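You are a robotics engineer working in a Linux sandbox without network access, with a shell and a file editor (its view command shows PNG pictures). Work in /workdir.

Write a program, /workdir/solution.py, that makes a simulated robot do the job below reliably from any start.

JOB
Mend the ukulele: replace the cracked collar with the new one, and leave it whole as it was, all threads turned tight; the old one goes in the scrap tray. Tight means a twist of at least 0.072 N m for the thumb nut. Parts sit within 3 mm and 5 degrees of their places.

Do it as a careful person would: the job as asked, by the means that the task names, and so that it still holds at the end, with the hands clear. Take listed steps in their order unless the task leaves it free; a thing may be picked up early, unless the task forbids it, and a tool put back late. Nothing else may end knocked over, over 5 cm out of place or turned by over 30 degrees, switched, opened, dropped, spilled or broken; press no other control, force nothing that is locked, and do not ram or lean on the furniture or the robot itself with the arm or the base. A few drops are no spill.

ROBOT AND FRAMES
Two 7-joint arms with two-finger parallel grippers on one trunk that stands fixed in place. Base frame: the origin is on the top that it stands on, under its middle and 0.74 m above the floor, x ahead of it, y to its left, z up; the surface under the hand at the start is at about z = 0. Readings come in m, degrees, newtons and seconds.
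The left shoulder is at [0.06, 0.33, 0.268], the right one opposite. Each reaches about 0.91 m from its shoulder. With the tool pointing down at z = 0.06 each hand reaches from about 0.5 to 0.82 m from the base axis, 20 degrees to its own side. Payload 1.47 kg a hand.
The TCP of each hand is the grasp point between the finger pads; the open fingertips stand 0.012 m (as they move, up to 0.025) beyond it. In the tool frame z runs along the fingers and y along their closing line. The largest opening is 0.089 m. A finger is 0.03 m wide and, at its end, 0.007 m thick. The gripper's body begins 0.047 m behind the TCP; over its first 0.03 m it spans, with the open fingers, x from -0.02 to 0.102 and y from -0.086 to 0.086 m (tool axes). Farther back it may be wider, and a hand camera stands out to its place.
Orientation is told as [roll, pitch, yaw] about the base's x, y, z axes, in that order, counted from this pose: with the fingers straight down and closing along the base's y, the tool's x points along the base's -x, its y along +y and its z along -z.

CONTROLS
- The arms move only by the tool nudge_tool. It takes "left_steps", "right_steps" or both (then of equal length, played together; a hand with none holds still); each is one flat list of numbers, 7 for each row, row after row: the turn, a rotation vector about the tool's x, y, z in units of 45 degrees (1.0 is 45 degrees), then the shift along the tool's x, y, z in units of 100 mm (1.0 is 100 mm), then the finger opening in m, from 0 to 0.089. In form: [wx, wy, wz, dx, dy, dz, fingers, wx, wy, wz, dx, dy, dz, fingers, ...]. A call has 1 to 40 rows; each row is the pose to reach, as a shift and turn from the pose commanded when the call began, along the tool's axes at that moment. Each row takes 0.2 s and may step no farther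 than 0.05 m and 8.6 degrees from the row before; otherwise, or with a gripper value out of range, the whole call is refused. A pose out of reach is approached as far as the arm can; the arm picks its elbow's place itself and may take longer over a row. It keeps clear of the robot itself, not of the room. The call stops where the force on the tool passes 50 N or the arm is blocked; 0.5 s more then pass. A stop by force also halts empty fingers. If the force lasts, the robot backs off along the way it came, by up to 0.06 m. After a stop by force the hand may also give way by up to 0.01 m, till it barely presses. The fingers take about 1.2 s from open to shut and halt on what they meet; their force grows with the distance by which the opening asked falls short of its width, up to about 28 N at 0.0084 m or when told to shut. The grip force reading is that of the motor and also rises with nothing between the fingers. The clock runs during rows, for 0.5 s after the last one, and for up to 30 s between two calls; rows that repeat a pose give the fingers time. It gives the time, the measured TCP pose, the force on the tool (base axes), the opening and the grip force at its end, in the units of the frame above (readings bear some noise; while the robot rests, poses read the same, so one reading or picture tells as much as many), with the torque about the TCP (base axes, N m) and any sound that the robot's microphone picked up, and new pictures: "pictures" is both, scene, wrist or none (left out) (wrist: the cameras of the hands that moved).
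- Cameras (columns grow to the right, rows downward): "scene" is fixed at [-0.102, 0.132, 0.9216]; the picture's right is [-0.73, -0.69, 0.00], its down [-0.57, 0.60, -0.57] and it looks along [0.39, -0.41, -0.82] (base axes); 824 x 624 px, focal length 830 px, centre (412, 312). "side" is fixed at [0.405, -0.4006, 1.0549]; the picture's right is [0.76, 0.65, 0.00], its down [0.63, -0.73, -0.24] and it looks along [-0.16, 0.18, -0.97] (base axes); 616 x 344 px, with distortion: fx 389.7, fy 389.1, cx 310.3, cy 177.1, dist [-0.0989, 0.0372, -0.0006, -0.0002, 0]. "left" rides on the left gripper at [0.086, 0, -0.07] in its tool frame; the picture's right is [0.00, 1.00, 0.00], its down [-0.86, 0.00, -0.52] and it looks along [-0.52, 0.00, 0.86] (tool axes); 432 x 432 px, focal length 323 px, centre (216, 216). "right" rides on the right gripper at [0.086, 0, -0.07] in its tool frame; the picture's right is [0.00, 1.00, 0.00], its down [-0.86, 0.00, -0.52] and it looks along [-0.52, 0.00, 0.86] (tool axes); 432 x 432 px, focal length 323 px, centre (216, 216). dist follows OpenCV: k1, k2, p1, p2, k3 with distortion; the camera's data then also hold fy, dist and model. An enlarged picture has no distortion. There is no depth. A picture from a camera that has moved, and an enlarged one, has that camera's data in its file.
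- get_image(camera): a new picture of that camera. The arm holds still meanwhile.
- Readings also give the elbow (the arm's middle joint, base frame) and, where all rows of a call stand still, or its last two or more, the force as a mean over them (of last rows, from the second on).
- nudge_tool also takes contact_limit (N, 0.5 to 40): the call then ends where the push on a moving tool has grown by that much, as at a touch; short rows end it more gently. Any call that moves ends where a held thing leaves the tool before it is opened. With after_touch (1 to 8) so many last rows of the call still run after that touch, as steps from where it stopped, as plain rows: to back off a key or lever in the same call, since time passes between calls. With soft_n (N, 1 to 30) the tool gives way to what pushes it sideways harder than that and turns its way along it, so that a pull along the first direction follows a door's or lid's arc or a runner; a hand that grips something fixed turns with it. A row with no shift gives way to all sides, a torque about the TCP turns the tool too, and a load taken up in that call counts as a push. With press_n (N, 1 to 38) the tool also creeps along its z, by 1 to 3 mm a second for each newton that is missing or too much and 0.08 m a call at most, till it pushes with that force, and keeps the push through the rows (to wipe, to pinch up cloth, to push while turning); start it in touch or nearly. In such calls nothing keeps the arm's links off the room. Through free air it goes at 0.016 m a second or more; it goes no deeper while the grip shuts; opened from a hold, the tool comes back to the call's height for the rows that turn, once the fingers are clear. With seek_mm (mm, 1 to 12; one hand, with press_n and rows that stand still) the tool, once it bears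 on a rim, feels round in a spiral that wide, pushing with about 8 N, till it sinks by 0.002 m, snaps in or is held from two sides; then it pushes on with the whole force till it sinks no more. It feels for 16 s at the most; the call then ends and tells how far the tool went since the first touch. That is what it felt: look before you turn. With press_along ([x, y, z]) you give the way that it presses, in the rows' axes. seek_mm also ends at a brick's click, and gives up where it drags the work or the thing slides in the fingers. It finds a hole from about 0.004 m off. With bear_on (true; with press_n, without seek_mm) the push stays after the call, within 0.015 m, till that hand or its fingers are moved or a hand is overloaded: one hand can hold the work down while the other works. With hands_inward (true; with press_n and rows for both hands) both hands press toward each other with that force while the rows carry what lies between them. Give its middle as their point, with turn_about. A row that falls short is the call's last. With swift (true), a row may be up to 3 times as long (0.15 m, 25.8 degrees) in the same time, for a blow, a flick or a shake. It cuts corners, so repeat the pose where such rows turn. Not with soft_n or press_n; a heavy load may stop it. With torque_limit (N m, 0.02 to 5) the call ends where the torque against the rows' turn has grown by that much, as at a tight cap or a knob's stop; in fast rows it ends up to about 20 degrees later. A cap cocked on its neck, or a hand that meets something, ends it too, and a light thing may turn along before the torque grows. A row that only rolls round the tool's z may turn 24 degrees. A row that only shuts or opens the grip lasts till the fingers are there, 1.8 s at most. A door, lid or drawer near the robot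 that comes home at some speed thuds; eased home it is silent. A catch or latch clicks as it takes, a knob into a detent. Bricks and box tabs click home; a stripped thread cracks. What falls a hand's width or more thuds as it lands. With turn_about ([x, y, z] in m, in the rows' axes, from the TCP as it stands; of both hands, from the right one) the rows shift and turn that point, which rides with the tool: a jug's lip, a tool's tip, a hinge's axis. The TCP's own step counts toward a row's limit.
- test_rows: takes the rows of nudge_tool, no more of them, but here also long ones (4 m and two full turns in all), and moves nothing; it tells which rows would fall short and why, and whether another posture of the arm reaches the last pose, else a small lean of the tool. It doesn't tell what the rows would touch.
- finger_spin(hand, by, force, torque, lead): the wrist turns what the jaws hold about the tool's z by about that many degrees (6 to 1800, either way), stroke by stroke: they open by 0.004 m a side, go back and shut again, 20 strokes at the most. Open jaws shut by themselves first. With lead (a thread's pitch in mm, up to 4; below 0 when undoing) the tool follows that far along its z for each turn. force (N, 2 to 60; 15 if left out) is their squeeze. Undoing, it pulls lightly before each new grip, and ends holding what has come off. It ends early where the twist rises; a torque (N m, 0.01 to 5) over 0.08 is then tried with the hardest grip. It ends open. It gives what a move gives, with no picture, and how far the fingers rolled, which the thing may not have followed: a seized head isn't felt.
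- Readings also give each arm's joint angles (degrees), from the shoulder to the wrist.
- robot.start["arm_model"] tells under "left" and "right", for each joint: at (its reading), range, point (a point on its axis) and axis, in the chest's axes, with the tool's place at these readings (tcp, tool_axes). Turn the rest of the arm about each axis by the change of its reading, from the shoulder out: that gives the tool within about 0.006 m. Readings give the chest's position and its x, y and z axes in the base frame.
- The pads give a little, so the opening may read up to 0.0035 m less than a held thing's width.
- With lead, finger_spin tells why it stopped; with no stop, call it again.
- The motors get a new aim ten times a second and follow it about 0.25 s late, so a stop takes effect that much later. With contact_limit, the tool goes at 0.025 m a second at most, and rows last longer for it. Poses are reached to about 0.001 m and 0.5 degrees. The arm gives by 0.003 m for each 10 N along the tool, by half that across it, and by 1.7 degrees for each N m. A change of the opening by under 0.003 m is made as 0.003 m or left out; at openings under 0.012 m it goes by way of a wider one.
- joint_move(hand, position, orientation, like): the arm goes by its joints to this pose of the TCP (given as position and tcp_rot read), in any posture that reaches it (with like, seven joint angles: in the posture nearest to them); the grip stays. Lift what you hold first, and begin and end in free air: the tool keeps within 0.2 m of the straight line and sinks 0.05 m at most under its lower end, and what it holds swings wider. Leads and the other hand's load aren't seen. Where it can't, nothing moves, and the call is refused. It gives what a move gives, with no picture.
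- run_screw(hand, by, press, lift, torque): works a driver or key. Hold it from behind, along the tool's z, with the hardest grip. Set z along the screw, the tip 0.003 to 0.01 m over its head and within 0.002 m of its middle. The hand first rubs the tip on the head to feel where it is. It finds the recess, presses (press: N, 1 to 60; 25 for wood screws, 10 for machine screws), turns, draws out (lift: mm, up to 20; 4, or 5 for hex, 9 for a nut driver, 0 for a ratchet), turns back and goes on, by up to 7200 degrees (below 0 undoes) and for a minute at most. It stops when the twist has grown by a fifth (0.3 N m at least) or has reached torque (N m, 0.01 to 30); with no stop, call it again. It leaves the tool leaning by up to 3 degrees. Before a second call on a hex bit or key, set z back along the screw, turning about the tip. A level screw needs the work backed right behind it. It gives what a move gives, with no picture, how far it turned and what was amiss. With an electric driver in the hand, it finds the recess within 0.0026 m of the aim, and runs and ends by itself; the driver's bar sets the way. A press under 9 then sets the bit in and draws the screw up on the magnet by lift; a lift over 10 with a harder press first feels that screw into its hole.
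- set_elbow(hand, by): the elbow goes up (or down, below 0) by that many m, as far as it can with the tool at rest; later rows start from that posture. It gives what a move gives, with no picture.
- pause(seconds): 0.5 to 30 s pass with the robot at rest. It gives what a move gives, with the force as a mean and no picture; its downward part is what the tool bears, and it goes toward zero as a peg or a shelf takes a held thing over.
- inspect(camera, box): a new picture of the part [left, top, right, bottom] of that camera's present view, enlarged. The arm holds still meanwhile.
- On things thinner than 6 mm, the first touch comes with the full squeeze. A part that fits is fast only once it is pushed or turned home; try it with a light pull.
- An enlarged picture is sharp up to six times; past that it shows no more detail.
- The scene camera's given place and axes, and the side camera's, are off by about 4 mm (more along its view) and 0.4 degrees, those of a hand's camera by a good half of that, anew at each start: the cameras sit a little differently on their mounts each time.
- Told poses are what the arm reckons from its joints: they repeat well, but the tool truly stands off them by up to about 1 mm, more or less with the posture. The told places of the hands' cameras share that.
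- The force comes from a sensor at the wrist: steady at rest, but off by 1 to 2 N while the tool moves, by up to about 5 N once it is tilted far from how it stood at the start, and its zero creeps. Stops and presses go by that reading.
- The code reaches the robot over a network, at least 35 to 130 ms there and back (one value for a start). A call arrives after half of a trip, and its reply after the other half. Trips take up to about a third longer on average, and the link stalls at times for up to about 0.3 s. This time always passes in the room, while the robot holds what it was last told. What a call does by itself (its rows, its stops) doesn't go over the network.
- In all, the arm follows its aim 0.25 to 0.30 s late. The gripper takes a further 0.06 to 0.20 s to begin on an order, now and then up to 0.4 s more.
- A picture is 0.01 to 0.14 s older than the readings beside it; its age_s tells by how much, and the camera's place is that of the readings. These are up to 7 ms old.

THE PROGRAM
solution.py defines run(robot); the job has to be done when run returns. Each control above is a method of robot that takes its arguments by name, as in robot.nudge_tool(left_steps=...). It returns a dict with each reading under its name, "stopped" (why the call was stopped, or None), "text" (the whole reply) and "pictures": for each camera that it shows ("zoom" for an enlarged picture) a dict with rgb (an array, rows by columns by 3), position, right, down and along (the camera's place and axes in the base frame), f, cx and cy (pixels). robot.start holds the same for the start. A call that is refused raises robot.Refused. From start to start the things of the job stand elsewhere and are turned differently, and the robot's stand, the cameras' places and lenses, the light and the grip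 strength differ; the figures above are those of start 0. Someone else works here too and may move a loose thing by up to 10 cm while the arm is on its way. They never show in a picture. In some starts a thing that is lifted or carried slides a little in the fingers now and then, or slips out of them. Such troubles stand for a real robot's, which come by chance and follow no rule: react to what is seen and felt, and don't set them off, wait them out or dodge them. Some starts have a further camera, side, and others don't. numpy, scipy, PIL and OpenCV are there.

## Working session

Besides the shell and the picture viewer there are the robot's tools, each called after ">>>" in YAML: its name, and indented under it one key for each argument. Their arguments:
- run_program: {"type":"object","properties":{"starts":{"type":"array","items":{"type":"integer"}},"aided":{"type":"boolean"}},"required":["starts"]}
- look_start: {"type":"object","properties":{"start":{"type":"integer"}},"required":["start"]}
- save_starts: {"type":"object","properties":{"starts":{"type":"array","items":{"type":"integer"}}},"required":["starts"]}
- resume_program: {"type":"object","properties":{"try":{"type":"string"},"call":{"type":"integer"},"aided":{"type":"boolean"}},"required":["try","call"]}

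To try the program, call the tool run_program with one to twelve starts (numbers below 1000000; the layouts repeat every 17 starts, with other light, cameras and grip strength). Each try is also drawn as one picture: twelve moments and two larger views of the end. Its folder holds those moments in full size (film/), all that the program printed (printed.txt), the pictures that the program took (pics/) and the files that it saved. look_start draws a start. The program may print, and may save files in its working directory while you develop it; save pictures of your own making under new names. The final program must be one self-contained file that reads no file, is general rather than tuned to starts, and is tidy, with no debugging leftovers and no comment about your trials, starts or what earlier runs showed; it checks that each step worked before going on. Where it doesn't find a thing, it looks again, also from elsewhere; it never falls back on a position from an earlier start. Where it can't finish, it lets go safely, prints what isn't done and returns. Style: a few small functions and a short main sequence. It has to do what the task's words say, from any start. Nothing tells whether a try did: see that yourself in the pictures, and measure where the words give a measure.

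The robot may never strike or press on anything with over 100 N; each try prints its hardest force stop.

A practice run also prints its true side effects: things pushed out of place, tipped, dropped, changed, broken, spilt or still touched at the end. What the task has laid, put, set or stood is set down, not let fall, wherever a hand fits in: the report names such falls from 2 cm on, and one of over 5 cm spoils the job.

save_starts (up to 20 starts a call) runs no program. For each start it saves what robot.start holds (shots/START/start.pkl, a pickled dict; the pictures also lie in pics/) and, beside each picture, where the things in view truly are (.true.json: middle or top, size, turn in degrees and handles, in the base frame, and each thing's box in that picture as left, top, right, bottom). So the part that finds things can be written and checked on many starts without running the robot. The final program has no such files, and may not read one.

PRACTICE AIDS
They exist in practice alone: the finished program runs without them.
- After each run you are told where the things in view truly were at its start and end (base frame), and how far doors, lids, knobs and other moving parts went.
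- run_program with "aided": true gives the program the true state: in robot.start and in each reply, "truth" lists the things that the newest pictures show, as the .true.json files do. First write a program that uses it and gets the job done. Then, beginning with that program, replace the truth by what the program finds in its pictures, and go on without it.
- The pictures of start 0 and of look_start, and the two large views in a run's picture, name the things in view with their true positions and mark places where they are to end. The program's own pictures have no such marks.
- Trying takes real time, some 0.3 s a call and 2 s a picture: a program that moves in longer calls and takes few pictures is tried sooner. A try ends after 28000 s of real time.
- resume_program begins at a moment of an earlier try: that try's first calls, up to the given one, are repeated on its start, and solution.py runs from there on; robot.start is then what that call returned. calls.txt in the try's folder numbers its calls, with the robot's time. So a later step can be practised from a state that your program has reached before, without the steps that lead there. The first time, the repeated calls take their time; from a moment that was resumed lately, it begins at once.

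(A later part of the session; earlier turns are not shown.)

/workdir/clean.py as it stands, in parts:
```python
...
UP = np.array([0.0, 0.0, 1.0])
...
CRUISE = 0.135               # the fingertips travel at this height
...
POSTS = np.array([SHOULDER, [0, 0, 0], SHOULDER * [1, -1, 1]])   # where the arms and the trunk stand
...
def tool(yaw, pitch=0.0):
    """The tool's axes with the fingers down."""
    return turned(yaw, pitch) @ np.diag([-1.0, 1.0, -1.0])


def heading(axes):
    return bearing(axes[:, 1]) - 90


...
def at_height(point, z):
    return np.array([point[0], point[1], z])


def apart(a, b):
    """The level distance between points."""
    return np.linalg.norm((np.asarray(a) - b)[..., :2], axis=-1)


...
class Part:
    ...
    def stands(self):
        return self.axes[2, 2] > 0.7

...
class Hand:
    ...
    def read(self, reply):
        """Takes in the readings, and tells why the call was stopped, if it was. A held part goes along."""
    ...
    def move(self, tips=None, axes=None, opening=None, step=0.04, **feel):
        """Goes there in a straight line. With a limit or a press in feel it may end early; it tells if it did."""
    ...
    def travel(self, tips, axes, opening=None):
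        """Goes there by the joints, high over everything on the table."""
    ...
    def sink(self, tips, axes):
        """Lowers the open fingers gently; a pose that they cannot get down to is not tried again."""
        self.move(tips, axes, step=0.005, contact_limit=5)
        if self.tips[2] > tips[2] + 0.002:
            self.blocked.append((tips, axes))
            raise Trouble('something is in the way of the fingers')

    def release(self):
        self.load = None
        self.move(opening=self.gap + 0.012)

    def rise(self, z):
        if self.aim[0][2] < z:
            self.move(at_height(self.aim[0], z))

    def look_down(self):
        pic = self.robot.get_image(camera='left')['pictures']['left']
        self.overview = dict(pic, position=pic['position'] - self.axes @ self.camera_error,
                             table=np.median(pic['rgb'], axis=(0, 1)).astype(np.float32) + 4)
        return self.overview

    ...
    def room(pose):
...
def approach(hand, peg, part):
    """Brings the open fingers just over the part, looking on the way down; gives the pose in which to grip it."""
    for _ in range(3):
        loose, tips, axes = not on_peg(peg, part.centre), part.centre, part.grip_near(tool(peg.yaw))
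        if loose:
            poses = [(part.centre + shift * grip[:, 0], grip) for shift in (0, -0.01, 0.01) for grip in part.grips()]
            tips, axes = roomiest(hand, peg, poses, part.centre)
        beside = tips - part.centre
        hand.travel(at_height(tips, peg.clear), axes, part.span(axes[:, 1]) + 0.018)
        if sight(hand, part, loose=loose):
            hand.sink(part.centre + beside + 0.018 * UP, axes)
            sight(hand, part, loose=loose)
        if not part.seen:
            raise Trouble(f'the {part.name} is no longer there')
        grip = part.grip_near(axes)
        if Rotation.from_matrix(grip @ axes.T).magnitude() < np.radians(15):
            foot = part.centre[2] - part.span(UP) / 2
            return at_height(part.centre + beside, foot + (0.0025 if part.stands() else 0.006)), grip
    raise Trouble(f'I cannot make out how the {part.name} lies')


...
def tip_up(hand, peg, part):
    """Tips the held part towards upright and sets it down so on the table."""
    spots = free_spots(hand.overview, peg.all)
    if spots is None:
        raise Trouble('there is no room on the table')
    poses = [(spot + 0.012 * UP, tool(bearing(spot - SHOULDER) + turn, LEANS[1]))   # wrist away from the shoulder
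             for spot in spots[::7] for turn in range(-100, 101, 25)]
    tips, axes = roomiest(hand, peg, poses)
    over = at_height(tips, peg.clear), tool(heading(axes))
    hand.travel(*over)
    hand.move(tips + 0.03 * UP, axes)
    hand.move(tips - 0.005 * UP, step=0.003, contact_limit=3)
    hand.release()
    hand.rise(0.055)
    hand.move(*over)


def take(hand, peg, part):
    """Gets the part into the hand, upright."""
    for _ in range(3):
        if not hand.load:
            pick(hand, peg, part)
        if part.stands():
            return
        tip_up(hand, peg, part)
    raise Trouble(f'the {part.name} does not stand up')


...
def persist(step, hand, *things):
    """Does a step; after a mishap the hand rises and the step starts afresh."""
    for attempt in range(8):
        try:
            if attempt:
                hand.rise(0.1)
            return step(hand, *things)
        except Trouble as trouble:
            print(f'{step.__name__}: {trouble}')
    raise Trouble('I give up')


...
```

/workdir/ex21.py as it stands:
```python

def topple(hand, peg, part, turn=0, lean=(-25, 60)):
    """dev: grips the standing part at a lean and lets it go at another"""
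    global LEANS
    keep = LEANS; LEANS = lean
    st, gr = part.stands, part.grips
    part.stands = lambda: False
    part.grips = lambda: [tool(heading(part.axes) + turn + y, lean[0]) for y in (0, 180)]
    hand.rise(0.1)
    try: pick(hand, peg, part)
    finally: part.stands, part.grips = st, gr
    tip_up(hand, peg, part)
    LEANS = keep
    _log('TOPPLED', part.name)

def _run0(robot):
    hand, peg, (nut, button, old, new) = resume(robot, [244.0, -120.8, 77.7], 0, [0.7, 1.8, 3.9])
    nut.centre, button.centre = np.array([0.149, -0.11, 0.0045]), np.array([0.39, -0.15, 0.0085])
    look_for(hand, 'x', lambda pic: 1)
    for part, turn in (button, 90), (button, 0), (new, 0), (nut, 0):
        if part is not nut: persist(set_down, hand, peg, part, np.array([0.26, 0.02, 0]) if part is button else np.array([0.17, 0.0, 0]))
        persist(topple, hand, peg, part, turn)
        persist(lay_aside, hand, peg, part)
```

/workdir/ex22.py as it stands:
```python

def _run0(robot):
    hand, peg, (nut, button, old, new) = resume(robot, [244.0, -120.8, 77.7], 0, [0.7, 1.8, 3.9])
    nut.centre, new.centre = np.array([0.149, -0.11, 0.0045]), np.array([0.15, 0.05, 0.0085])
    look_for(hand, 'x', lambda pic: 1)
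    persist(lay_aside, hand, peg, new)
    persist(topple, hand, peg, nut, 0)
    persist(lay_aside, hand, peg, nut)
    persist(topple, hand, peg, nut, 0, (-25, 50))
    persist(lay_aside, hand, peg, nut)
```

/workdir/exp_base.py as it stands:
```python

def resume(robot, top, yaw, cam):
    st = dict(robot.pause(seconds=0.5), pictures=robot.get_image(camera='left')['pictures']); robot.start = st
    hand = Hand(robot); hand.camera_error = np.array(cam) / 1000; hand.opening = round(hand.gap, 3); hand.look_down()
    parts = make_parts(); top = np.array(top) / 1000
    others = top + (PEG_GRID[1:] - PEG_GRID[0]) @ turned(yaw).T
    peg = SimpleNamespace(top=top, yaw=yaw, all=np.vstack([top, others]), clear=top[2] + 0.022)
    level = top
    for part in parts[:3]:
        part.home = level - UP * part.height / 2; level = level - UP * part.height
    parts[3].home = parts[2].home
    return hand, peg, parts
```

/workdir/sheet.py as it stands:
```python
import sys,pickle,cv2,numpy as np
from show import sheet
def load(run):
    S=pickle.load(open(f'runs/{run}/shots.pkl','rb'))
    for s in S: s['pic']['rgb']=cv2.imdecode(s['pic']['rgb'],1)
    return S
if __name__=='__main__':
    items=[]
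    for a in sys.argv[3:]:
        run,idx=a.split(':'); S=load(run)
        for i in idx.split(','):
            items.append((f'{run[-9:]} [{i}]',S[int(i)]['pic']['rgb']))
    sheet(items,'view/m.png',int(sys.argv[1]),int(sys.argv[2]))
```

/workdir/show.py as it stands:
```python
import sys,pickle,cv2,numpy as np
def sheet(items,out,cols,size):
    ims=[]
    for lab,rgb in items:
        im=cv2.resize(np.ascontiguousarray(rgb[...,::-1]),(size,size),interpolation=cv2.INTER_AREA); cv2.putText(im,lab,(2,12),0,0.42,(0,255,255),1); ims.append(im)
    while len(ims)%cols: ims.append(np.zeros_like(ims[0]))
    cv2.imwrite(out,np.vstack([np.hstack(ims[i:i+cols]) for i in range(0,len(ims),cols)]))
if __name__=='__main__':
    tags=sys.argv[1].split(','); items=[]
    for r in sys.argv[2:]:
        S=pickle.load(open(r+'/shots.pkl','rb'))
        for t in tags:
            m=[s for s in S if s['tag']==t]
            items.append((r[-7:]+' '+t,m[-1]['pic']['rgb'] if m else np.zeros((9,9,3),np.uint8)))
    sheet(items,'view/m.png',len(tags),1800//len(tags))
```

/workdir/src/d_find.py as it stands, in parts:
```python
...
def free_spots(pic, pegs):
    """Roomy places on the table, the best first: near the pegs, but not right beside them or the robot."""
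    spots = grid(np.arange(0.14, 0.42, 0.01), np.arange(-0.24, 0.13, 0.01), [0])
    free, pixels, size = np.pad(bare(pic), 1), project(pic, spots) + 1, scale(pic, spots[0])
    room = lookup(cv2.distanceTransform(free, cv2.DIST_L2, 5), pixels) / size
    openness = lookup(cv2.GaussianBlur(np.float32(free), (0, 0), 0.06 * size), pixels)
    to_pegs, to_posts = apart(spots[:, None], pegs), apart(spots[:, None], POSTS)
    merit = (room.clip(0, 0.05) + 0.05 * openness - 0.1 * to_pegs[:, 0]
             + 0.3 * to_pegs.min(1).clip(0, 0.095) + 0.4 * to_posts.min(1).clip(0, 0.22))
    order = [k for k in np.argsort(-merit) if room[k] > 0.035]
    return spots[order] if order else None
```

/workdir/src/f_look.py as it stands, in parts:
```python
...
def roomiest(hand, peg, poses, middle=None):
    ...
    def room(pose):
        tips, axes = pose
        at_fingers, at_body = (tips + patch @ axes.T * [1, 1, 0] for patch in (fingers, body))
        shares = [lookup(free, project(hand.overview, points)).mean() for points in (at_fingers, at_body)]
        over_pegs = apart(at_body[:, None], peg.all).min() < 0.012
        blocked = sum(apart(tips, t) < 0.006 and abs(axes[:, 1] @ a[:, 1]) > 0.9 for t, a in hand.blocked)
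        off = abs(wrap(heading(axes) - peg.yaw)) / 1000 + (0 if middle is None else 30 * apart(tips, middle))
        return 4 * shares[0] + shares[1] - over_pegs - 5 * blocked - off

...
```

```bash
cd /workdir; grep -v -E "finger_spin|  err|roomiest" runs/034_start9/log.txt | cut -c1-190 | head -75
```

```text
 896.2   #6 JM left 6.4s [23, 12, 26, 87, 18, 102, -131] [303.3, -49.9, 332.1] [0.2, 0.1, 0.2] [-0.2, 31.0, -0.3] None
 898.3 #8 lay_aside new collar
 899.5   #10 JM left 1.2s [23, 12, 26, 87, 18, 102, -131] [303.2, -50.0, 332.0] [0.1, 0.0, 0.1] [-0.1, 31.0, -0.2] None
 900.5    pose [160.0, -170.0, 0.0] [0.0, 0.0, 0.0] 0
 900.5 #13 pick new collar
 900.5 #13 search new collar
 901.9   #15 JM left 1.4s [19, 13, 30, 87, 17, 102, -130] [303.1, -50.0, 332.0] [-0.0, 0.0, 0.1] [-0.2, 31.0, -0.3] None
 903.0   #18 [4] sight new collar  True [0.67, 0.69, 0.97] [152.3, 43.8, 5.0] yaw -1.4 tilt 180.0 
 906.1   #20 [5] sight new collar  True [0.66, 0.66, 0.97] [152.4, 43.6, 5.0] yaw -3.5 tilt 180.0 
 908.5    pose [152.4, 43.6, 5.0] [0.0, 0.0, 0.0] -33
 911.1   #23 JM left 2.6s [71, -43, 12, 169, -10, 40, -126] [144.8, 48.6, 158.5] [-0.3, 0.2, -0.5] [0.1, -20.0, -33.6] None
 912.8   #25 [6] sight new collar  True [0.7, 0.61, 0.95] [152.1, 42.0, 5.0] yaw -5.2 tilt 180.0 
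 918.9 #26 nudge_tool {'contact_limit': 5}  [144.6, 46.3, 47.0] [0.1, -20.2, -33.6] gap 0.036 F [0.1, -1.1, 0.0] 
 918.9   #27 [7] sight new collar  True [0.6, 0.53, 0.82] [152.5, 41.3, 5.0] yaw -1.0 tilt 180.0 
 923.3 #28 nudge_tool {'contact_limit': 5}  [144.9, 45.0, 30.3] [0.1, -20.0, -31.1] gap 0.036 F [0.0, -0.7, -0.2] 
 927.9   #30 J [82, -35, -2, 170, -29, 35, -108] [145.1, 45.8, 124.1] [0.1, -19.9, -31.1] 11
 927.9 #30 tip_up new collar
 927.9    pose [180.0, -30.0, 12.0] [20.0, 140.0, 0.0] -147
 934.3   #33 JM left 5.1s [66, -12, 6, 142, 2, 50, 103] [180.5, -29.9, 160.7] [0.5, 0.1, 0.2] [0.0, -0.1, -146.7] None
 937.7   #35 J [84, 27, 12, 120, -43, 79, 157] [163.3, -41.2, 58.0] [0.3, 52.1, -146.2] 8
 940.9 #36 nudge_tool {'contact_limit': 3}  [163.3, -41.3, 27.5] [0.3, 52.0, -146.2] gap 0.0163 F [-0.2, -2.3, 0.5] stopped in row 13 (left hand): the force on the tool changed
 945.9   #39 J [66, -8, 5, 144, 1, 44, 104] [180.5, -30.2, 124.8] [0.0, 0.0, -146.6] 8
 945.9 #39 pick new collar
 945.9 #39 search new collar
 952.6   #42 JM left 5.5s [20, 13, 30, 87, 17, 102, -130] [302.7, -50.0, 332.3] [-0.4, 0.0, 0.4] [0.2, 31.0, 0.1] None
 954.4   #45 [9] sight new collar  True [0.4, 0.77, 0.44] [176.9, -30.2, 8.9] yaw 32.5 tilt 90.0 
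 957.4   #47 [10] sight new collar  True [0.36, 0.78, 0.44] [176.9, -30.2, 8.9] yaw 32.8 tilt 90.0 
 959.8    pose [176.9, -30.2, 8.9] [0.0, 0.0, 0.0] -147
 964.9   #50 JM left 5.1s [73, -14, -12, 145, 23, 49, 79] [184.0, -25.2, 159.0] [-0.2, 0.2, 0.0] [0.1, -20.1, -147.1] None
 966.6   #52 [11] sight new collar  True [0.51, 0.77, 0.58] [178.3, -31.8, 8.9] yaw 32.9 tilt 90.0 
 972.5 #53 nudge_tool {'contact_limit': 5}  [185.7, -27.0, 50.7] [-0.3, -20.2, -147.1] gap 0.036 F [0.2, -0.4, 0.3] 
 972.5   #54 [12] sight new collar  True [0.57, 0.78, 0.48] [178.3, -31.4, 8.9] yaw 32.7 tilt 90.0 
 976.3 #55 nudge_tool {'contact_limit': 5}  [185.7, -27.2, 40.4] [-0.1, -20.1, -147.2] gap 0.036 F [-0.3, -0.3, 0.8] stopped in row 4 (left hand): the force on the tool changed 
 976.3 TROUBLE in pick something is in the way of the fingers
 976.3 TROUBLE in lay_aside something is in the way of the fingers
 977.8 #56 lay_aside new collar
 983.9   #59 JM left 4.9s [22, 13, 27, 87, 18, 102, -130] [303.1, -49.6, 331.8] [-0.0, 0.4, -0.1] [0.2, 31.1, 0.1] None
 985.8    pose [160.0, -170.0, 0.0] [0.0, 0.0, 0.0] 0
 985.8 #62 pick new collar
 985.8 #62 search new collar
 987.1   #64 JM left 1.3s [22, 13, 27, 87, 18, 102, -130] [303.3, -50.5, 331.8] [0.2, -0.5, -0.1] [0.1, 31.1, 0.1] None
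 988.2   #67 [15] sight new collar  False [0.4, 0.64, 0.42] [176.6, -30.4, 8.9] yaw -147.4 tilt 90.0 
 988.2   #68 [16] sight new collar  True [0.33, 0.73, 0.44] [176.9, -30.3, 8.9] yaw 32.9 tilt 90.0 
 992.9   #70 [17] sight new collar  True [0.38, 0.74, 0.42] [176.6, -30.2, 8.9] yaw 32.8 tilt 90.0 
 995.3    pose [168.7, -35.3, 12.3] [-7.9, -5.1, 3.4] -147
1000.4   #73 JM left 5.1s [70, -13, -8, 145, 24, 49, 80] [175.8, -31.0, 159.6] [-0.2, -0.4, 0.6] [0.2, -20.0, -147.2] None
1002.0   #75 [18] sight new collar  True [0.54, 0.78, 0.47] [178.3, -31.8, 8.9] yaw 32.9 tilt 90.0 
1007.8 #76 nudge_tool {'contact_limit': 5}  [177.7, -32.3, 54.2] [0.0, -20.1, -147.3] gap 0.0355 F [0.2, -0.2, 0.6] 
1007.8   #77 [19] sight new collar  True [0.48, 0.74, 0.56] [178.3, -31.3, 8.9] yaw 32.7 tilt 90.0 
1011.8 #78 nudge_tool {'contact_limit': 5}  [177.4, -32.0, 29.6] [0.0, -20.1, -147.3] gap 0.0355 F [0.7, -0.2, 0.7] 
1016.4   #80 J [69, -8, -6, 146, 28, 43, 75] [177.9, -31.3, 123.7] [0.0, -20.1, -147.3] 11
1016.4 #80 tip_up new collar
1016.4    pose [140.0, 60.0, 12.0] [-20.0, 230.0, 0.0] -98
1020.1   #83 JM left 2.4s [70, -34, 4, 159, 2, 55, 153] [140.2, 60.0, 160.2] [0.2, -0.0, -0.3] [0.0, 0.3, -98.4] None
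1023.5   #85 J [74, 27, 10, 118, -15, 87, 175] [136.9, 40.4, 57.7] [0.0, 52.0, -98.4] 8
1026.6 #86 nudge_tool {'contact_limit': 3}  [137.2, 40.2, 27.5] [0.0, 51.9, -98.4] gap 0.0163 F [-0.1, -1.5, 1.8] stopped in row 12 (left hand): the force on the tool changed
1031.6   #89 J [71, -30, 3, 162, 2, 47, 154] [139.7, 60.3, 125.0] [0.1, -0.1, -98.6] 8
1031.6 #89 pick new collar
1031.6 #89 search new collar
1039.2   #92 JM left 6.4s [23, 12, 26, 87, 18, 102, -130] [303.2, -50.2, 332.2] [0.1, -0.2, 0.3] [0.2, 30.9, 0.3] None
1041.1   #95 [21] sight new collar  True [0.35, 0.89, 0.24] [141.0, 68.1, 8.9] yaw 80.3 tilt 90.0 
1045.0   #97 [22] sight new collar  True [0.27, 0.87, 0.28] [140.7, 67.6, 8.9] yaw 80.4 tilt 90.0 
1048.4    pose [142.2, 76.9, 5.4] [1.6, 9.3, -3.4] -100
1054.5   #100 JM left 6.1s [64, -59, -1, 177, 14, 47, 136] [143.8, 85.6, 159.0] [0.1, 0.1, 0.0] [0.3, -19.8, -99.8] None
1056.2   #102 [23] sight new collar  True [0.54, 0.78, 0.54] [141.5, 67.0, 8.9] yaw 80.7 tilt 90.0 
1064.2 #103 nudge_tool {'contact_limit': 5}  [144.7, 85.0, 47.2] [0.2, -20.0, -99.5] gap 0.036 F [0.3, -0.7, 0.4] 
1064.2   #104 [24] sight new collar  True [0.3, 0.79, 0.44] [140.9, 67.1, 8.9] yaw 80.4 tilt 90.0 
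1068.2 #105 nudge_tool {'contact_limit': 5}  [143.7, 84.1, 30.6] [0.2, -20.0, -99.5] gap 0.036 F [0.0, -0.6, 0.0] 
1071.2   #107 J [95, -29, -59, 181, -54, 8, 171] [144.3, 84.7, 48.9] [0.2, -20.0, -100.0] 11
1071.2 #107 TEXT ["left hand out of reach, approached as far as the arm can: row 3 (row 3: the arm would meet the robot's body; short by 0.009 m and 0.0 degrees)"]
1071.2 TROUBLE in pick the hand fell short
1071.2 TROUBLE in lay_aside the hand fell short
1072.8 #108 lay_aside new collar
1080.9   #111 JM left 6.9s [21, 13, 28, 87, 17, 102, -130] [303.1, -50.4, 332.4] [-0.0, -0.4, 0.5] [0.0, 31.0, -0.2] None
1082.0    pose [160.0, -170.0, 0.0] [0.0, 0.0, 0.0] -15
```

View /workdir/runs/034_start9/film.png

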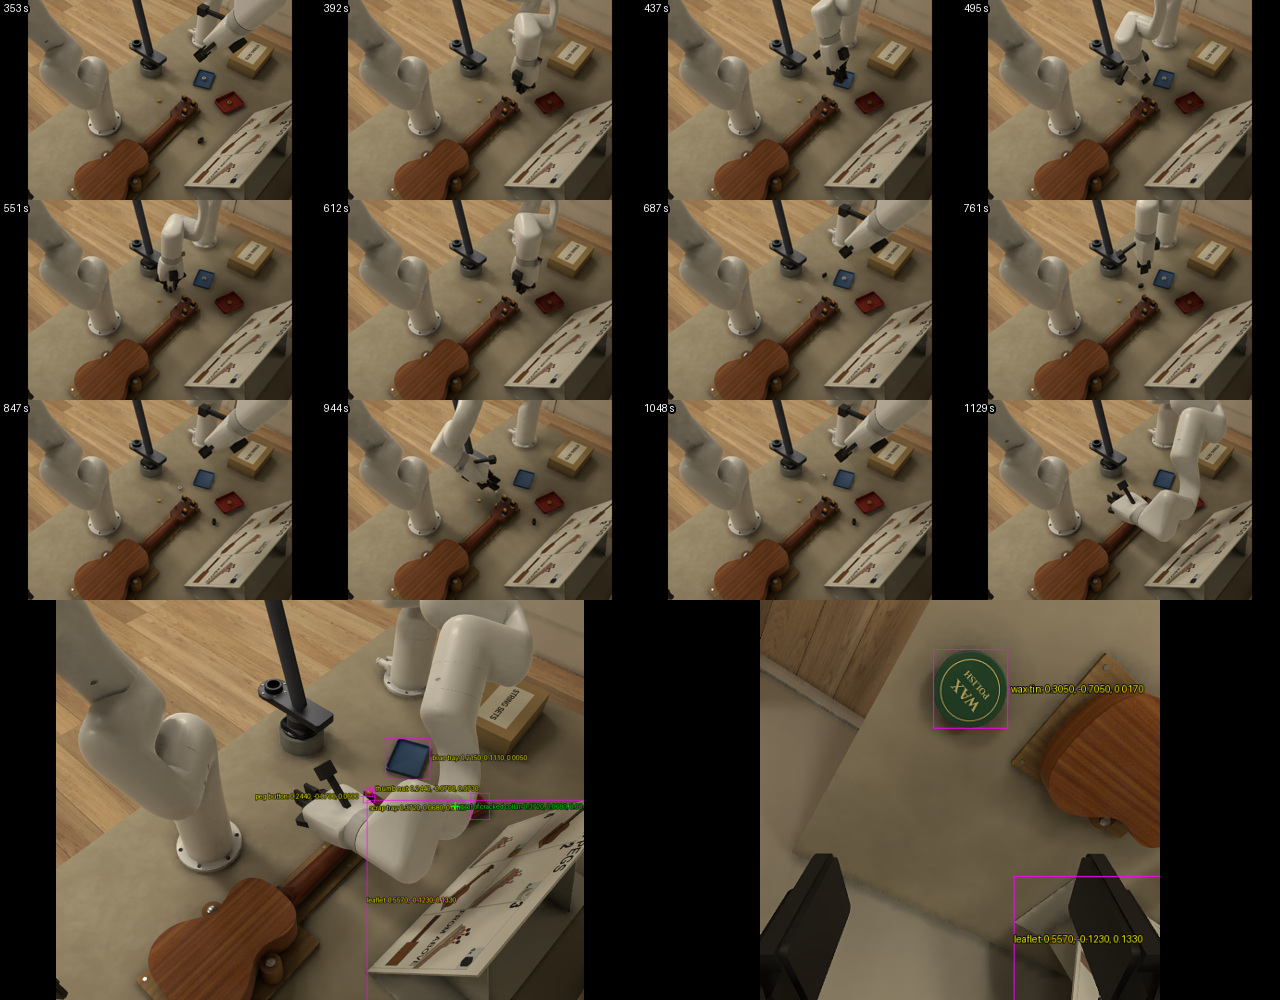

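```bash
cd /workdir; grep -v -E "finger_spin|  err|roomiest" runs/034_start9/log.txt | cut -c1-230 | sed -n 76,112p; python3 sheet.py 4 380 034_start9:9,12,13,15,21,24,25,26
```

```text
1082.0 #114 put new collar [160.0, -170.0, 5.0]
1084.3   #115 JM left 2.3s [76, 12, 2, 114, 0, 54, -116] [160.7, -170.5, 160.8] [0.7, -0.5, 0.3] [0.1, 0.2, -14.8] None
1085.8   #117 [26] sight new collar held False [0.48] [154.8, -169.0, 40.9] yaw -4.0 tilt 3.1 [5.5, -0.6, -8.6]
1088.8 #118 nudge_tool {}  [184.5, -188.2, 57.3] [-3.1, 62.2, -26.2] gap 0.0163 F [2.9, -0.9, 5.2] stopped in row 10 (left hand): the force on the tool passed 
1088.8   #118 J [53, 72, 17, 47, 23, 111, -140] [184.5, -188.2, 57.3] [-3.1, 62.2, -26.2] 10
1088.8 TROUBLE in put stopped in row 10 (left hand): the force on the tool passed its limit at 73 N (the readings are from after the stop); the commanded pose is now the measured one
1088.8 TROUBLE in lay_aside stopped in row 10 (left hand): the force on the tool passed its limit at 73 N (the readings are from after the stop); the commanded pose is now the measured one
1091.7 #120 lay_aside new collar
1094.8   #123 JM left 1.9s [20, 13, 29, 88, 17, 102, -130] [303.5, -49.7, 332.4] [0.4, 0.3, 0.5] [-0.1, 30.9, 0.1] None
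1095.8    pose [160.0, -170.0, 0.0] [0.0, 0.0, 0.0] -15
1095.8 #126 put new collar [160.0, -170.0, 5.0]
1098.1   #127 JM left 2.3s [76, 12, 2, 114, -1, 54, -116] [160.0, -170.6, 160.5] [-0.0, -0.6, 0.0] [0.2, -0.1, -14.9] None
1099.6   #129 [28] sight new collar held False [0.44] [169.6, -172.7, 32.9] yaw 29.2 tilt 7.1 [-10.0, 0.1, -1.0]
1102.6 #130 nudge_tool {}  [182.5, -188.1, 56.2] [-2.8, 63.4, -26.2] gap 0.0163 F [0.5, -2.1, 5.9] stopped in row 10 (left hand): the force on the tool passed 
1102.6   #130 J [53, 74, 17, 44, 23, 113, -139] [182.5, -188.1, 56.2] [-2.8, 63.4, -26.2] 10
1102.6 TROUBLE in put stopped in row 10 (left hand): the force on the tool passed its limit at 73 N (the readings are from after the stop); the commanded pose is now the measured one
1102.6 TROUBLE in lay_aside stopped in row 10 (left hand): the force on the tool passed its limit at 73 N (the readings are from after the stop); the commanded pose is now the measured one
1103.9 #131 lay_aside new collar
1107.0   #134 JM left 1.9s [21, 13, 28, 88, 18, 102, -130] [303.0, -49.5, 332.2] [-0.1, 0.5, 0.3] [0.1, 31.0, 0.0] None
1108.1    pose [160.0, -170.0, 0.0] [0.0, 0.0, 0.0] 0
1108.1 #137 put new collar [160.0, -170.0, 5.0]
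1110.5   #138 JM left 2.4s [76, 12, 3, 114, -1, 54, -101] [160.0, -169.8, 160.8] [-0.0, 0.2, 0.3] [-0.1, 0.1, 0.1] None
1111.9   #140 [30] sight new collar held False [0.39] [170.3, -169.6, 32.4] yaw 9.8 tilt 3.2 [-10.3, 0.1, -0.5]
1114.9 #141 nudge_tool {}  [184.6, -177.6, 51.5] [-2.6, 65.4, -10.8] gap 0.0163 F [0.2, -0.2, 1.2] stopped in row 10 (left hand): the force on the tool passed 
1114.9   #141 J [44, 61, 19, 72, 30, 95, -139] [184.6, -177.6, 51.5] [-2.6, 65.4, -10.8] 10
1114.9 TROUBLE in put stopped in row 10 (left hand): the force on the tool passed its limit at 50 N (the readings are from after the stop); the commanded pose is now the measured one
1114.9 TROUBLE in lay_aside stopped in row 10 (left hand): the force on the tool passed its limit at 50 N (the readings are from after the stop); the commanded pose is now the measured one
1116.2 #142 lay_aside new collar
1119.2   #145 JM left 1.8s [20, 13, 29, 87, 17, 102, -130] [303.3, -49.8, 332.1] [0.2, 0.2, 0.2] [0.1, 30.8, 0.2] None
1120.3    pose [160.0, -170.0, 0.0] [0.0, 0.0, 0.0] 0
1120.3 #148 put new collar [160.0, -170.0, 5.0]
1122.7   #149 JM left 2.4s [75, 12, 4, 114, -1, 54, -101] [160.4, -169.9, 160.3] [0.4, 0.1, -0.2] [-0.2, 0.0, 0.2] None
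1124.1   #151 [32] sight new collar held False [0.39] [170.4, -169.9, 33.0] yaw 12.6 tilt 2.6 [-10.0, 0.1, -0.8]
1127.2   #152 J [43, 64, 20, 69, 31, 97, -138] [189.5, -175.8, 47.9] [-2.1, 67.9, -10.1] 10
1127.2 TROUBLE in put the hand fell short
1127.2 TROUBLE in lay_aside the hand fell short
1128.5 Traceback (most recent call last):
```

View /workdir/view/m.png

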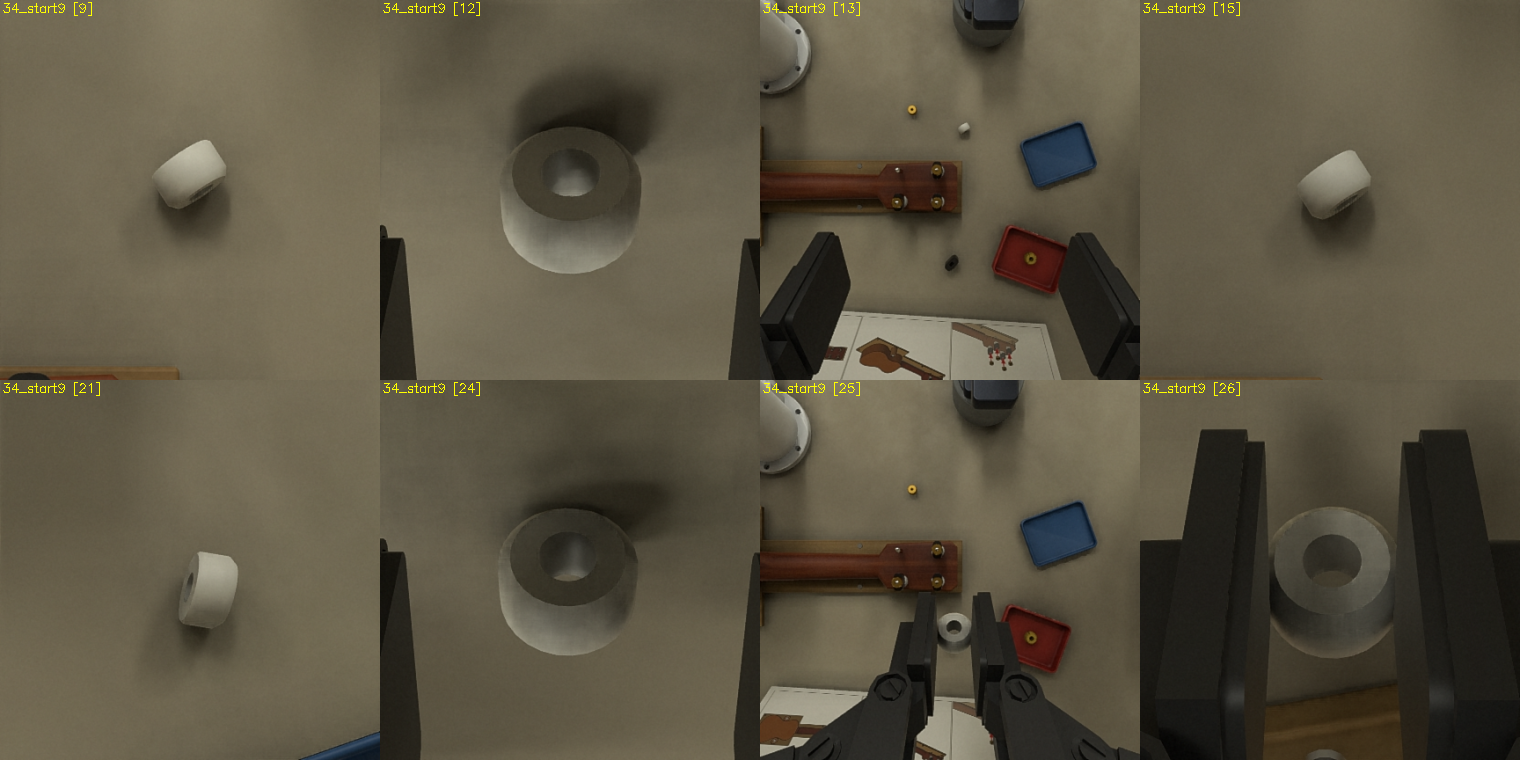

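```bash
cd /workdir; python3 - <<'E'
s=open('src/g_steps.py').read()
s=s.replace('''        if part.stands():
            return
''','''        if part.axes[:, 2] @ hand.axes[:, 2] < -0.9:
            return
''')
s=s.replace('''    over = at_height(tips, peg.clear), tool(heading(axes))
    hand.travel(*over)
    hand.move(tips + 0.03 * UP, axes)
    hand.move(tips - 0.005 * UP, step=0.003, contact_limit=3)
    hand.release()
    hand.rise(0.055)
    hand.move(*over)
''','''    hand.travel(at_height(tips, CRUISE), tool(heading(axes)))
    hand.move(axes=axes)
    hand.sink(tips + 0.012 * UP, axes)
    hand.move(tips - 0.005 * UP, step=0.003, contact_limit=3)
    hand.release()
    hand.rise(CRUISE)
    hand.move(axes=tool(heading(axes)))
''')
s=s.replace("for _ in range(3):\n        if not hand.load:","for _ in range(4):\n        if not hand.load:")
open('src/g_steps.py','w').write(s)
s=open('src/d_find.py').read()
s=s.replace("order = [k for k in np.argsort(-merit) if room[k] > 0.035]","order = [k for k in np.argsort(-merit) if room[k] > 0.035 and to_posts[k, 0] > 0.33]")
open('src/d_find.py','w').write(s)
E
./build.sh; cat > t_spot2.py <<'E'
from t_rank import *
seen={}
for run,i,pic,truth in items:
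    lay=int(run.split('start')[1])%17
    nuts=np.array([t['centre'] for t in truth if t['name']=='peg button' and t['centre'][2]>0.05])
    if len(nuts)<3 or abs(pic['position'][1]+0.05)>0.02: continue
    s=free_spots(pic,nuts)
    seen.setdefault(lay,[]).append(0 if s is None else len(s))
for k in sorted(seen): print(k,min(seen[k]),max(seen[k]),len(seen[k]))
E
python3 t_spot2.py; cat clean.py dev.py exp_base.py ex22.py > solution.py
```

```text
754 clean.py
246
0 110 219 16
1 63 148 13
2 31 82 26
3 174 290 6
4 78 161 6
5 150 221 6
6 66 113 6
7 203 323 6
8 219 348 18
9 85 205 47
10 198 326 7
11 150 254 6
12 51 171 21
13 202 324 6
14 159 249 6
15 110 186 6
16 122 230 10
```

>>> resume_program:
  try: "runs/033_start9"
  call: 413
  aided: true

```text
start 9: the program ran to its end; ended at 942 s after 49 calls; force stops 0; side effects: koa collar0 is still touched; picture: runs/035_start9/film.png
truly, at the start (base frame, m): collar middle [0.215, 0.111, 0.009], turned -70.0 degrees; peg button middle [0.244, -0.121, 0.06], turned -90.0 degrees; collar middle [0.286, -0.121, 0.047], turned -90.0 degrees; peg button middle [0.286, -0.121, 0.06], turned -90.0 degrees; collar middle [0.244, -0.07, 0.047], turned -90.0 degrees; peg button middle [0.244, -0.07, 0.06], turned -90.0 degrees; collar middle [0.286, -0.07, 0.047], turned -90.0 degrees; peg button middle [0.286, -0.07, 0.06], turned -90.0 degrees; thumb nut middle [0.244, -0.121, 0.073], turned -90.0 degrees; thumb nut middle [0.286, -0.121, 0.073], turned -90.0 degrees; thumb nut middle [0.244, -0.07, 0.073], turned -90.0 degrees; thumb nut middle [0.286, -0.07, 0.073], turned -90.0 degrees; cracked collar middle [0.244, -0.121, 0.047], turned -90.0 degrees; koa scrap top [0.372, 0.068, 0.004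], turned -110.0 degrees; leaflet middle [0.557, -0.123, 0.133], turned -93.0 degrees; scrap tray middle [0.372, 0.068, 0.01], turned -110.0 degrees
truly, at the end (base frame, m): collar middle [0.161, -0.048, 0.21], turned 149.0 degrees; peg button middle [0.38, -0.05, 0.009], turned 45.0 degrees; collar middle [0.286, -0.121, 0.047], turned -90.0 degrees; peg button middle [0.286, -0.121, 0.06], turned -90.0 degrees; collar middle [0.244, -0.07, 0.047], turned -90.0 degrees; peg button middle [0.244, -0.07, 0.06], turned -90.0 degrees; collar middle [0.286, -0.07, 0.047], turned -90.0 degrees; peg button middle [0.286, -0.07, 0.06], turned -90.0 degrees; thumb nut middle [0.148, -0.111, 0.005], turned -75.0 degrees; thumb nut middle [0.286, -0.121, 0.073], turned -90.0 degrees; thumb nut middle [0.244, -0.07, 0.073], turned -90.0 degrees; thumb nut middle [0.286, -0.07, 0.073], turned -90.0 degrees; cracked collar middle [0.373, 0.068, 0.009], turned 60.0 degrees; koa scrap top [0.372, 0.068, 0.004], turned -110.0 degrees; blue tray middle [0.215, 0.111, 0.005], turned -70.0 degrees; wax tin middle [0.305, -0.705, 0.017], turned -102.0 degrees
lay_aside: something is in the way of the fingers
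lay_aside: the hand fell short
lay_aside: the hand cannot get there
lay_aside: the hand cannot get there
lay_aside: the hand cannot get there
lay_aside: the hand cannot get there
lay_aside: the hand cannot get there
lay_aside: the hand cannot get there
Traceback (most recent call last):
  File "solution.py", line 814, in run
    try: _run0(_Proxy(robot))
         ~~~~~^^^^^^^^^^^^^^^
  File "solution.py", line 842, in _run0
    persist(lay_aside, hand, peg, new)
    ~~~~~~~^^^^^^^^^^^^^^^^^^^^^^^^^^^
  File "solution.py", line 704, in persist
    raise Trouble('I give up')
<run_path>.Trouble: I give up
```

```bash
cd /workdir; grep -v -E "finger_spin|  err|roomiest" runs/035_start9/log.txt | cut -c1-330 | sed -n 16,42p
```

```text
 928.0   #30 J [65, -34, 20, 168, -12, 35, -107] [144.1, 44.2, 124.0] [0.1, -19.9, -19.2] 11
 928.0 #30 tip_up new collar
 928.0    pose [160.0, -50.0, 12.0] [0.0, 120.0, 0.0] -125
 934.9   #33 JM left 5.6s [69, -10, 6, 139, 1, 50, 129] [160.0, -50.0, 161.0] [-0.0, -0.0, 0.5] [0.0, -0.1, -125.3] None
 938.2   #35 J [84, 28, 10, 100, -28, 100, 157] [148.5, -66.2, 151.6] [-0.1, 51.0, -125.1] 8
 939.1 #36 nudge_tool {'contact_limit': 5}  [148.6, -65.8, 150.5] [-0.1, 50.9, -125.1] gap 0.0173 F [0.3, -2.0, 0.5] 
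 939.1 #36 TEXT ['left hand out of reach, approached as far as the arm can: row 1 (row 1: the arm would meet the other arm; short by 0.004 m and 0.0 degrees)']
 939.1 TROUBLE in tip_up something is in the way of the fingers
 939.1 TROUBLE in lay_aside something is in the way of the fingers
 940.4 #37 lay_aside new collar
 940.4 REFUSED joint_move it found no way there; nothing moved
 940.4 TROUBLE in lay_aside the hand cannot get there
 940.4 #38 lay_aside new collar
 940.4 REFUSED joint_move it found no way there; nothing moved
 940.4 TROUBLE in lay_aside the hand cannot get there
 940.4 #39 lay_aside new collar
 940.4 REFUSED joint_move it found no way there; nothing moved
 940.4 TROUBLE in lay_aside the hand cannot get there
 940.4 #40 lay_aside new collar
 940.4 REFUSED joint_move it found no way there; nothing moved
 940.4 TROUBLE in lay_aside the hand cannot get there
 940.4 #41 lay_aside new collar
 940.4 REFUSED joint_move it found no way there; nothing moved
 940.4 TROUBLE in lay_aside the hand cannot get there
 940.4 #42 lay_aside new collar
 940.4 REFUSED joint_move it found no way there; nothing moved
 940.4 TROUBLE in lay_aside the hand cannot get there
```

```bash
cd /workdir; python3 - <<'E'
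s=open('src/g_steps.py').read()
s=s.replace('''    hand.rise(CRUISE)
    hand.move(axes=tool(heading(axes)))
''','''    hand.rise(0.055)
    hand.withdraw()
''')
s=s.replace("hand.rise(0.1)\n","hand.withdraw()\n")
open('src/g_steps.py','w').write(s)
s=open('src/e_hand.py').read()
s=s.replace('''    def look_down(self):''','''    def withdraw(self):
        tips, axes = self.aim
        self.move(at_height(tips, max(tips[2], CRUISE)), tool(heading(axes)))

    def look_down(self):''')
open('src/e_hand.py','w').write(s)
s=open('src/f_look.py').read()
s=s.replace("        over_pegs = apart(at_body[:, None], peg.all).min() < 0.012\n","        crowded = sum(apart(at_body[:, None], things).min() < gap for things, gap in ((peg.all, 0.012), (POSTS, 0.08)))\n")
s=s.replace("- over_pegs -","- crowded -")
open('src/f_look.py','w').write(s)
E
./build.sh; cat clean.py dev.py exp_base.py ex22.py > solution.py
```

```text
758 clean.py
```

>>> resume_program:
  try: "runs/033_start9"
  call: 413
  aided: true

```text
start 9: the program ran to its end; ended at 1102 s after 123 calls; force stops 0; side effects: none; picture: runs/036_start9/film.png
truly, at the start (base frame, m): collar middle [0.215, 0.111, 0.009], turned -70.0 degrees; peg button middle [0.244, -0.121, 0.06], turned -90.0 degrees; collar middle [0.286, -0.121, 0.047], turned -90.0 degrees; peg button middle [0.286, -0.121, 0.06], turned -90.0 degrees; collar middle [0.244, -0.07, 0.047], turned -90.0 degrees; peg button middle [0.244, -0.07, 0.06], turned -90.0 degrees; collar middle [0.286, -0.07, 0.047], turned -90.0 degrees; peg button middle [0.286, -0.07, 0.06], turned -90.0 degrees; thumb nut middle [0.244, -0.121, 0.073], turned -90.0 degrees; thumb nut middle [0.286, -0.121, 0.073], turned -90.0 degrees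; thumb nut middle [0.244, -0.07, 0.073], turned -90.0 degrees; thumb nut middle [0.286, -0.07, 0.073], turned -90.0 degrees; cracked collar middle [0.244, -0.121, 0.047], turned -90.0 degrees; koa scrap top [0.372, 0.068, 0.004], turned -110.0 degrees; leaflet middle [0.557, -0.123, 0.133], turned -93.0 degrees; scrap tray middle [0.372, 0.068, 0.01], turned -110.0 degrees
truly, at the end (base frame, m): collar middle [0.16, -0.17, 0.005], turned 167.0 degrees; peg button middle [0.38, -0.05, 0.009], turned 45.0 degrees; collar middle [0.286, -0.121, 0.047], turned -90.0 degrees; peg button middle [0.286, -0.121, 0.06], turned -90.0 degrees; collar middle [0.244, -0.07, 0.047], turned -90.0 degrees; peg button middle [0.244, -0.07, 0.06], turned -90.0 degrees; collar middle [0.286, -0.07, 0.047], turned -90.0 degrees; peg button middle [0.286, -0.07, 0.06], turned -90.0 degrees; thumb nut middle [0.148, -0.111, 0.005], turned -75.0 degrees; thumb nut middle [0.286, -0.121, 0.073], turned -90.0 degrees; thumb nut middle [0.244, -0.07, 0.073], turned -90.0 degrees; thumb nut middle [0.286, -0.07, 0.073], turned -90.0 degrees; cracked collar middle [0.373, 0.068, 0.009], turned 60.0 degrees; koa scrap top [0.372, 0.068, 0.004], turned -110.0 degrees; blue tray middle [0.215, 0.111, 0.005], turned -70.0 degrees; wax tin middle [0.305, -0.705, 0.017], turned -102.0 degrees
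Traceback (most recent call last):
  File "solution.py", line 818, in run
    try: _run0(_Proxy(robot))
         ~~~~~^^^^^^^^^^^^^^^
  File "solution.py", line 847, in _run0
    persist(topple, hand, peg, nut, 0)
            ^^^^^^
NameError: name 'topple' is not defined. Did you mean: 'tuple'?
```

```bash
cd /workdir; grep -E "sight|tip_up|pose" runs/036_start9/log.txt | cut -c1-140; python3 - <<'E'
s=open('ex21.py').read()
open('exp_base.py','a').write(s[:s.index('def _run0')])
open('ex21.py','w').write(s[s.index('def _run0'):])
s=open('ex22.py').read().replace("    persist(lay_aside, hand, peg, new)\n","")
open('ex22.py','w').write(s)
E
cat clean.py dev.py exp_base.py ex22.py > solution.py; tail -1 runs/036_start9/calls.txt
```

```text
 900.5    pose [160.0, -170.0, 0.0] [0.0, 0.0, 0.0] -15
 903.0   #18 [4] sight new collar  True [0.67, 0.69, 0.97] [152.3, 43.8, 5.0] yaw -1.4 tilt 180.0 
 906.4   #20 [5] sight new collar  True [0.66, 0.57, 0.97] [152.3, 43.6, 5.0] yaw -0.2 tilt 180.0 
 909.5    pose [152.3, 43.6, 5.0] [0.0, 0.0, 0.0] -180
 915.1   #25 [6] sight new collar  True [0.68, 0.42, 0.96] [153.0, 40.8, 5.0] yaw -5.2 tilt 180.0 
 922.0   #27 [7] sight new collar  True [0.72, 0.32, 0.85] [152.9, 41.3, 5.2] yaw 28.6 tilt 180.0 
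 931.1 #30 tip_up new collar
 931.1    pose [160.0, -220.0, 12.0] [0.0, -50.0, 0.0] -5
 956.1   #45 [9] sight new collar  True [0.67, 0.71, 0.94] [149.7, -219.7, 5.0] yaw -7.0 tilt 180.0 
 960.2   #47 [10] sight new collar  True [0.72, 0.59, 0.95] [149.4, -219.7, 5.0] yaw -0.6 tilt 180.0 
 963.3   test_rows left hand would fall short: row 10, 11 (row 10: the arm would meet the robot's body; short by 0.028 m and 4.0 degrees; no
 963.3   test_rows left hand would fall short: row 10, 11 (row 10: the arm would meet the robot's body; short by 0.023 m and 3.0 degrees; no
 963.3    pose [149.4, -219.7, 5.0] [0.0, 0.0, 0.0] -46
 967.6   #54 [11] sight new collar  True [0.71, 0.66, 0.93] [150.3, -221.1, 5.0] yaw -2.8 tilt 180.0 
 974.0   #56 [12] sight new collar  True [0.72, 0.55, 0.9] [150.3, -221.6, 5.0] yaw 4.5 tilt 180.0 
 983.0 #59 tip_up new collar
 983.0    pose [280.0, 30.0, 12.0] [-110.0, 170.0, 0.0] 21
1005.6   #74 [14] sight new collar  True [0.41, 0.94, 0.41] [285.3, 34.4, 8.9] yaw -160.6 tilt 90.0 
1009.4   #76 [15] sight new collar  True [0.4, 0.92, 0.41] [285.2, 34.2, 8.9] yaw -161.1 tilt 90.0 
1011.9    pose [294.1, 37.2, 12.3] [8.9, 3.0, 3.4] 19
1015.8   #81 [16] sight new collar  True [0.64, 0.91, 0.66] [283.8, 32.6, 8.9] yaw -160.7 tilt 90.0 
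1022.0   #83 [17] sight new collar  True [0.68, 0.91, 0.61] [284.0, 32.3, 8.9] yaw -160.7 tilt 90.0 
1031.7 #86 tip_up new collar
1031.7    pose [170.0, -220.0, 12.0] [10.0, -50.0, 0.0] -4
1056.6   #101 [19] sight new collar  True [0.85, 0.76, 0.78] [171.7, -220.2, 5.0] yaw 3.5 tilt 0.0 
1060.5   #103 [20] sight new collar  True [0.85, 0.41, 0.76] [171.4, -220.1, 5.0] yaw -0.4 tilt 0.0 
1063.6    pose [171.4, -220.1, 5.0] [0.0, 0.0, 0.0] -120
1071.1   #108 [21] sight new collar  True [0.85, 0.65, 0.82] [173.0, -222.4, 5.0] yaw 7.8 tilt 0.0 
1077.4   #110 [22] sight new collar  True [0.9] [172.7, -222.5, 5.0] yaw 4.9 tilt 0.0 
1092.6   #117 [23] sight new collar held True [0.74] [160.8, -169.7, 34.8] yaw -2.1 tilt 0.5 [-0.9, -0.2, -3.2]
1100.3   #122 [24] sight new collar  True [0.92] [160.0, -169.9, 5.0] yaw 2.3 tilt 0.0 
536 1101.9 s nudge_tool
```

>>> resume_program:
  try: "runs/036_start9"
  call: 536
  aided: true

```text
start 9: the program ran to its end; ended at 1624 s after 490 calls; force stops 0; side effects: none; picture: runs/037_start9/film.png
truly, at the start (base frame, m): collar middle [0.215, 0.111, 0.009], turned -70.0 degrees; peg button middle [0.244, -0.121, 0.06], turned -90.0 degrees; collar middle [0.286, -0.121, 0.047], turned -90.0 degrees; peg button middle [0.286, -0.121, 0.06], turned -90.0 degrees; collar middle [0.244, -0.07, 0.047], turned -90.0 degrees; peg button middle [0.244, -0.07, 0.06], turned -90.0 degrees; collar middle [0.286, -0.07, 0.047], turned -90.0 degrees; peg button middle [0.286, -0.07, 0.06], turned -90.0 degrees; thumb nut middle [0.244, -0.121, 0.073], turned -90.0 degrees; thumb nut middle [0.286, -0.121, 0.073], turned -90.0 degrees; thumb nut middle [0.244, -0.07, 0.073], turned -90.0 degrees; thumb nut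 middle [0.286, -0.07, 0.073], turned -90.0 degrees; cracked collar middle [0.244, -0.121, 0.047], turned -90.0 degrees; koa scrap top [0.372, 0.068, 0.004], turned -110.0 degrees; leaflet middle [0.557, -0.123, 0.133], turned -93.0 degrees; scrap tray middle [0.372, 0.068, 0.01], turned -110.0 degrees
truly, at the end (base frame, m): collar middle [0.16, -0.17, 0.005], turned 167.0 degrees; peg button middle [0.38, -0.05, 0.009], turned 45.0 degrees; collar middle [0.286, -0.121, 0.047], turned -90.0 degrees; peg button middle [0.286, -0.121, 0.06], turned -90.0 degrees; collar middle [0.244, -0.07, 0.047], turned -90.0 degrees; peg button middle [0.244, -0.07, 0.06], turned -90.0 degrees; collar middle [0.286, -0.07, 0.047], turned -90.0 degrees; peg button middle [0.286, -0.07, 0.06], turned -90.0 degrees; thumb nut middle [0.21, -0.086, 0.006], turned -177.0 degrees; thumb nut middle [0.286, -0.121, 0.073], turned -90.0 degrees; thumb nut middle [0.244, -0.07, 0.073], turned -90.0 degrees; thumb nut middle [0.286, -0.07, 0.073], turned -90.0 degrees; cracked collar middle [0.373, 0.068, 0.009], turned 60.0 degrees; koa scrap top [0.372, 0.068, 0.004], turned -110.0 degrees; blue tray middle [0.215, 0.111, 0.005], turned -70.0 degrees; scrap tray middle [0.372, 0.068, 0.01], turned -110.0 degrees
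topple: something is in the way of the fingers
topple: I cannot find the thumb nut
topple: I cannot find the thumb nut
topple: I cannot find the thumb nut
topple: I cannot find the thumb nut
topple: I cannot find the thumb nut
topple: the thumb nut slipped out
topple: something is in the way of the fingers
Traceback (most recent call last):
  File "solution.py", line 818, in run
    try: _run0(_Proxy(robot))
         ~~~~~^^^^^^^^^^^^^^^
  File "solution.py", line 861, in _run0
    persist(topple, hand, peg, nut, 0)
    ~~~~~~~^^^^^^^^^^^^^^^^^^^^^^^^^^^
  File "solution.py", line 708, in persist
    raise Trouble('I give up')
<run_path>.Trouble: I give up
```

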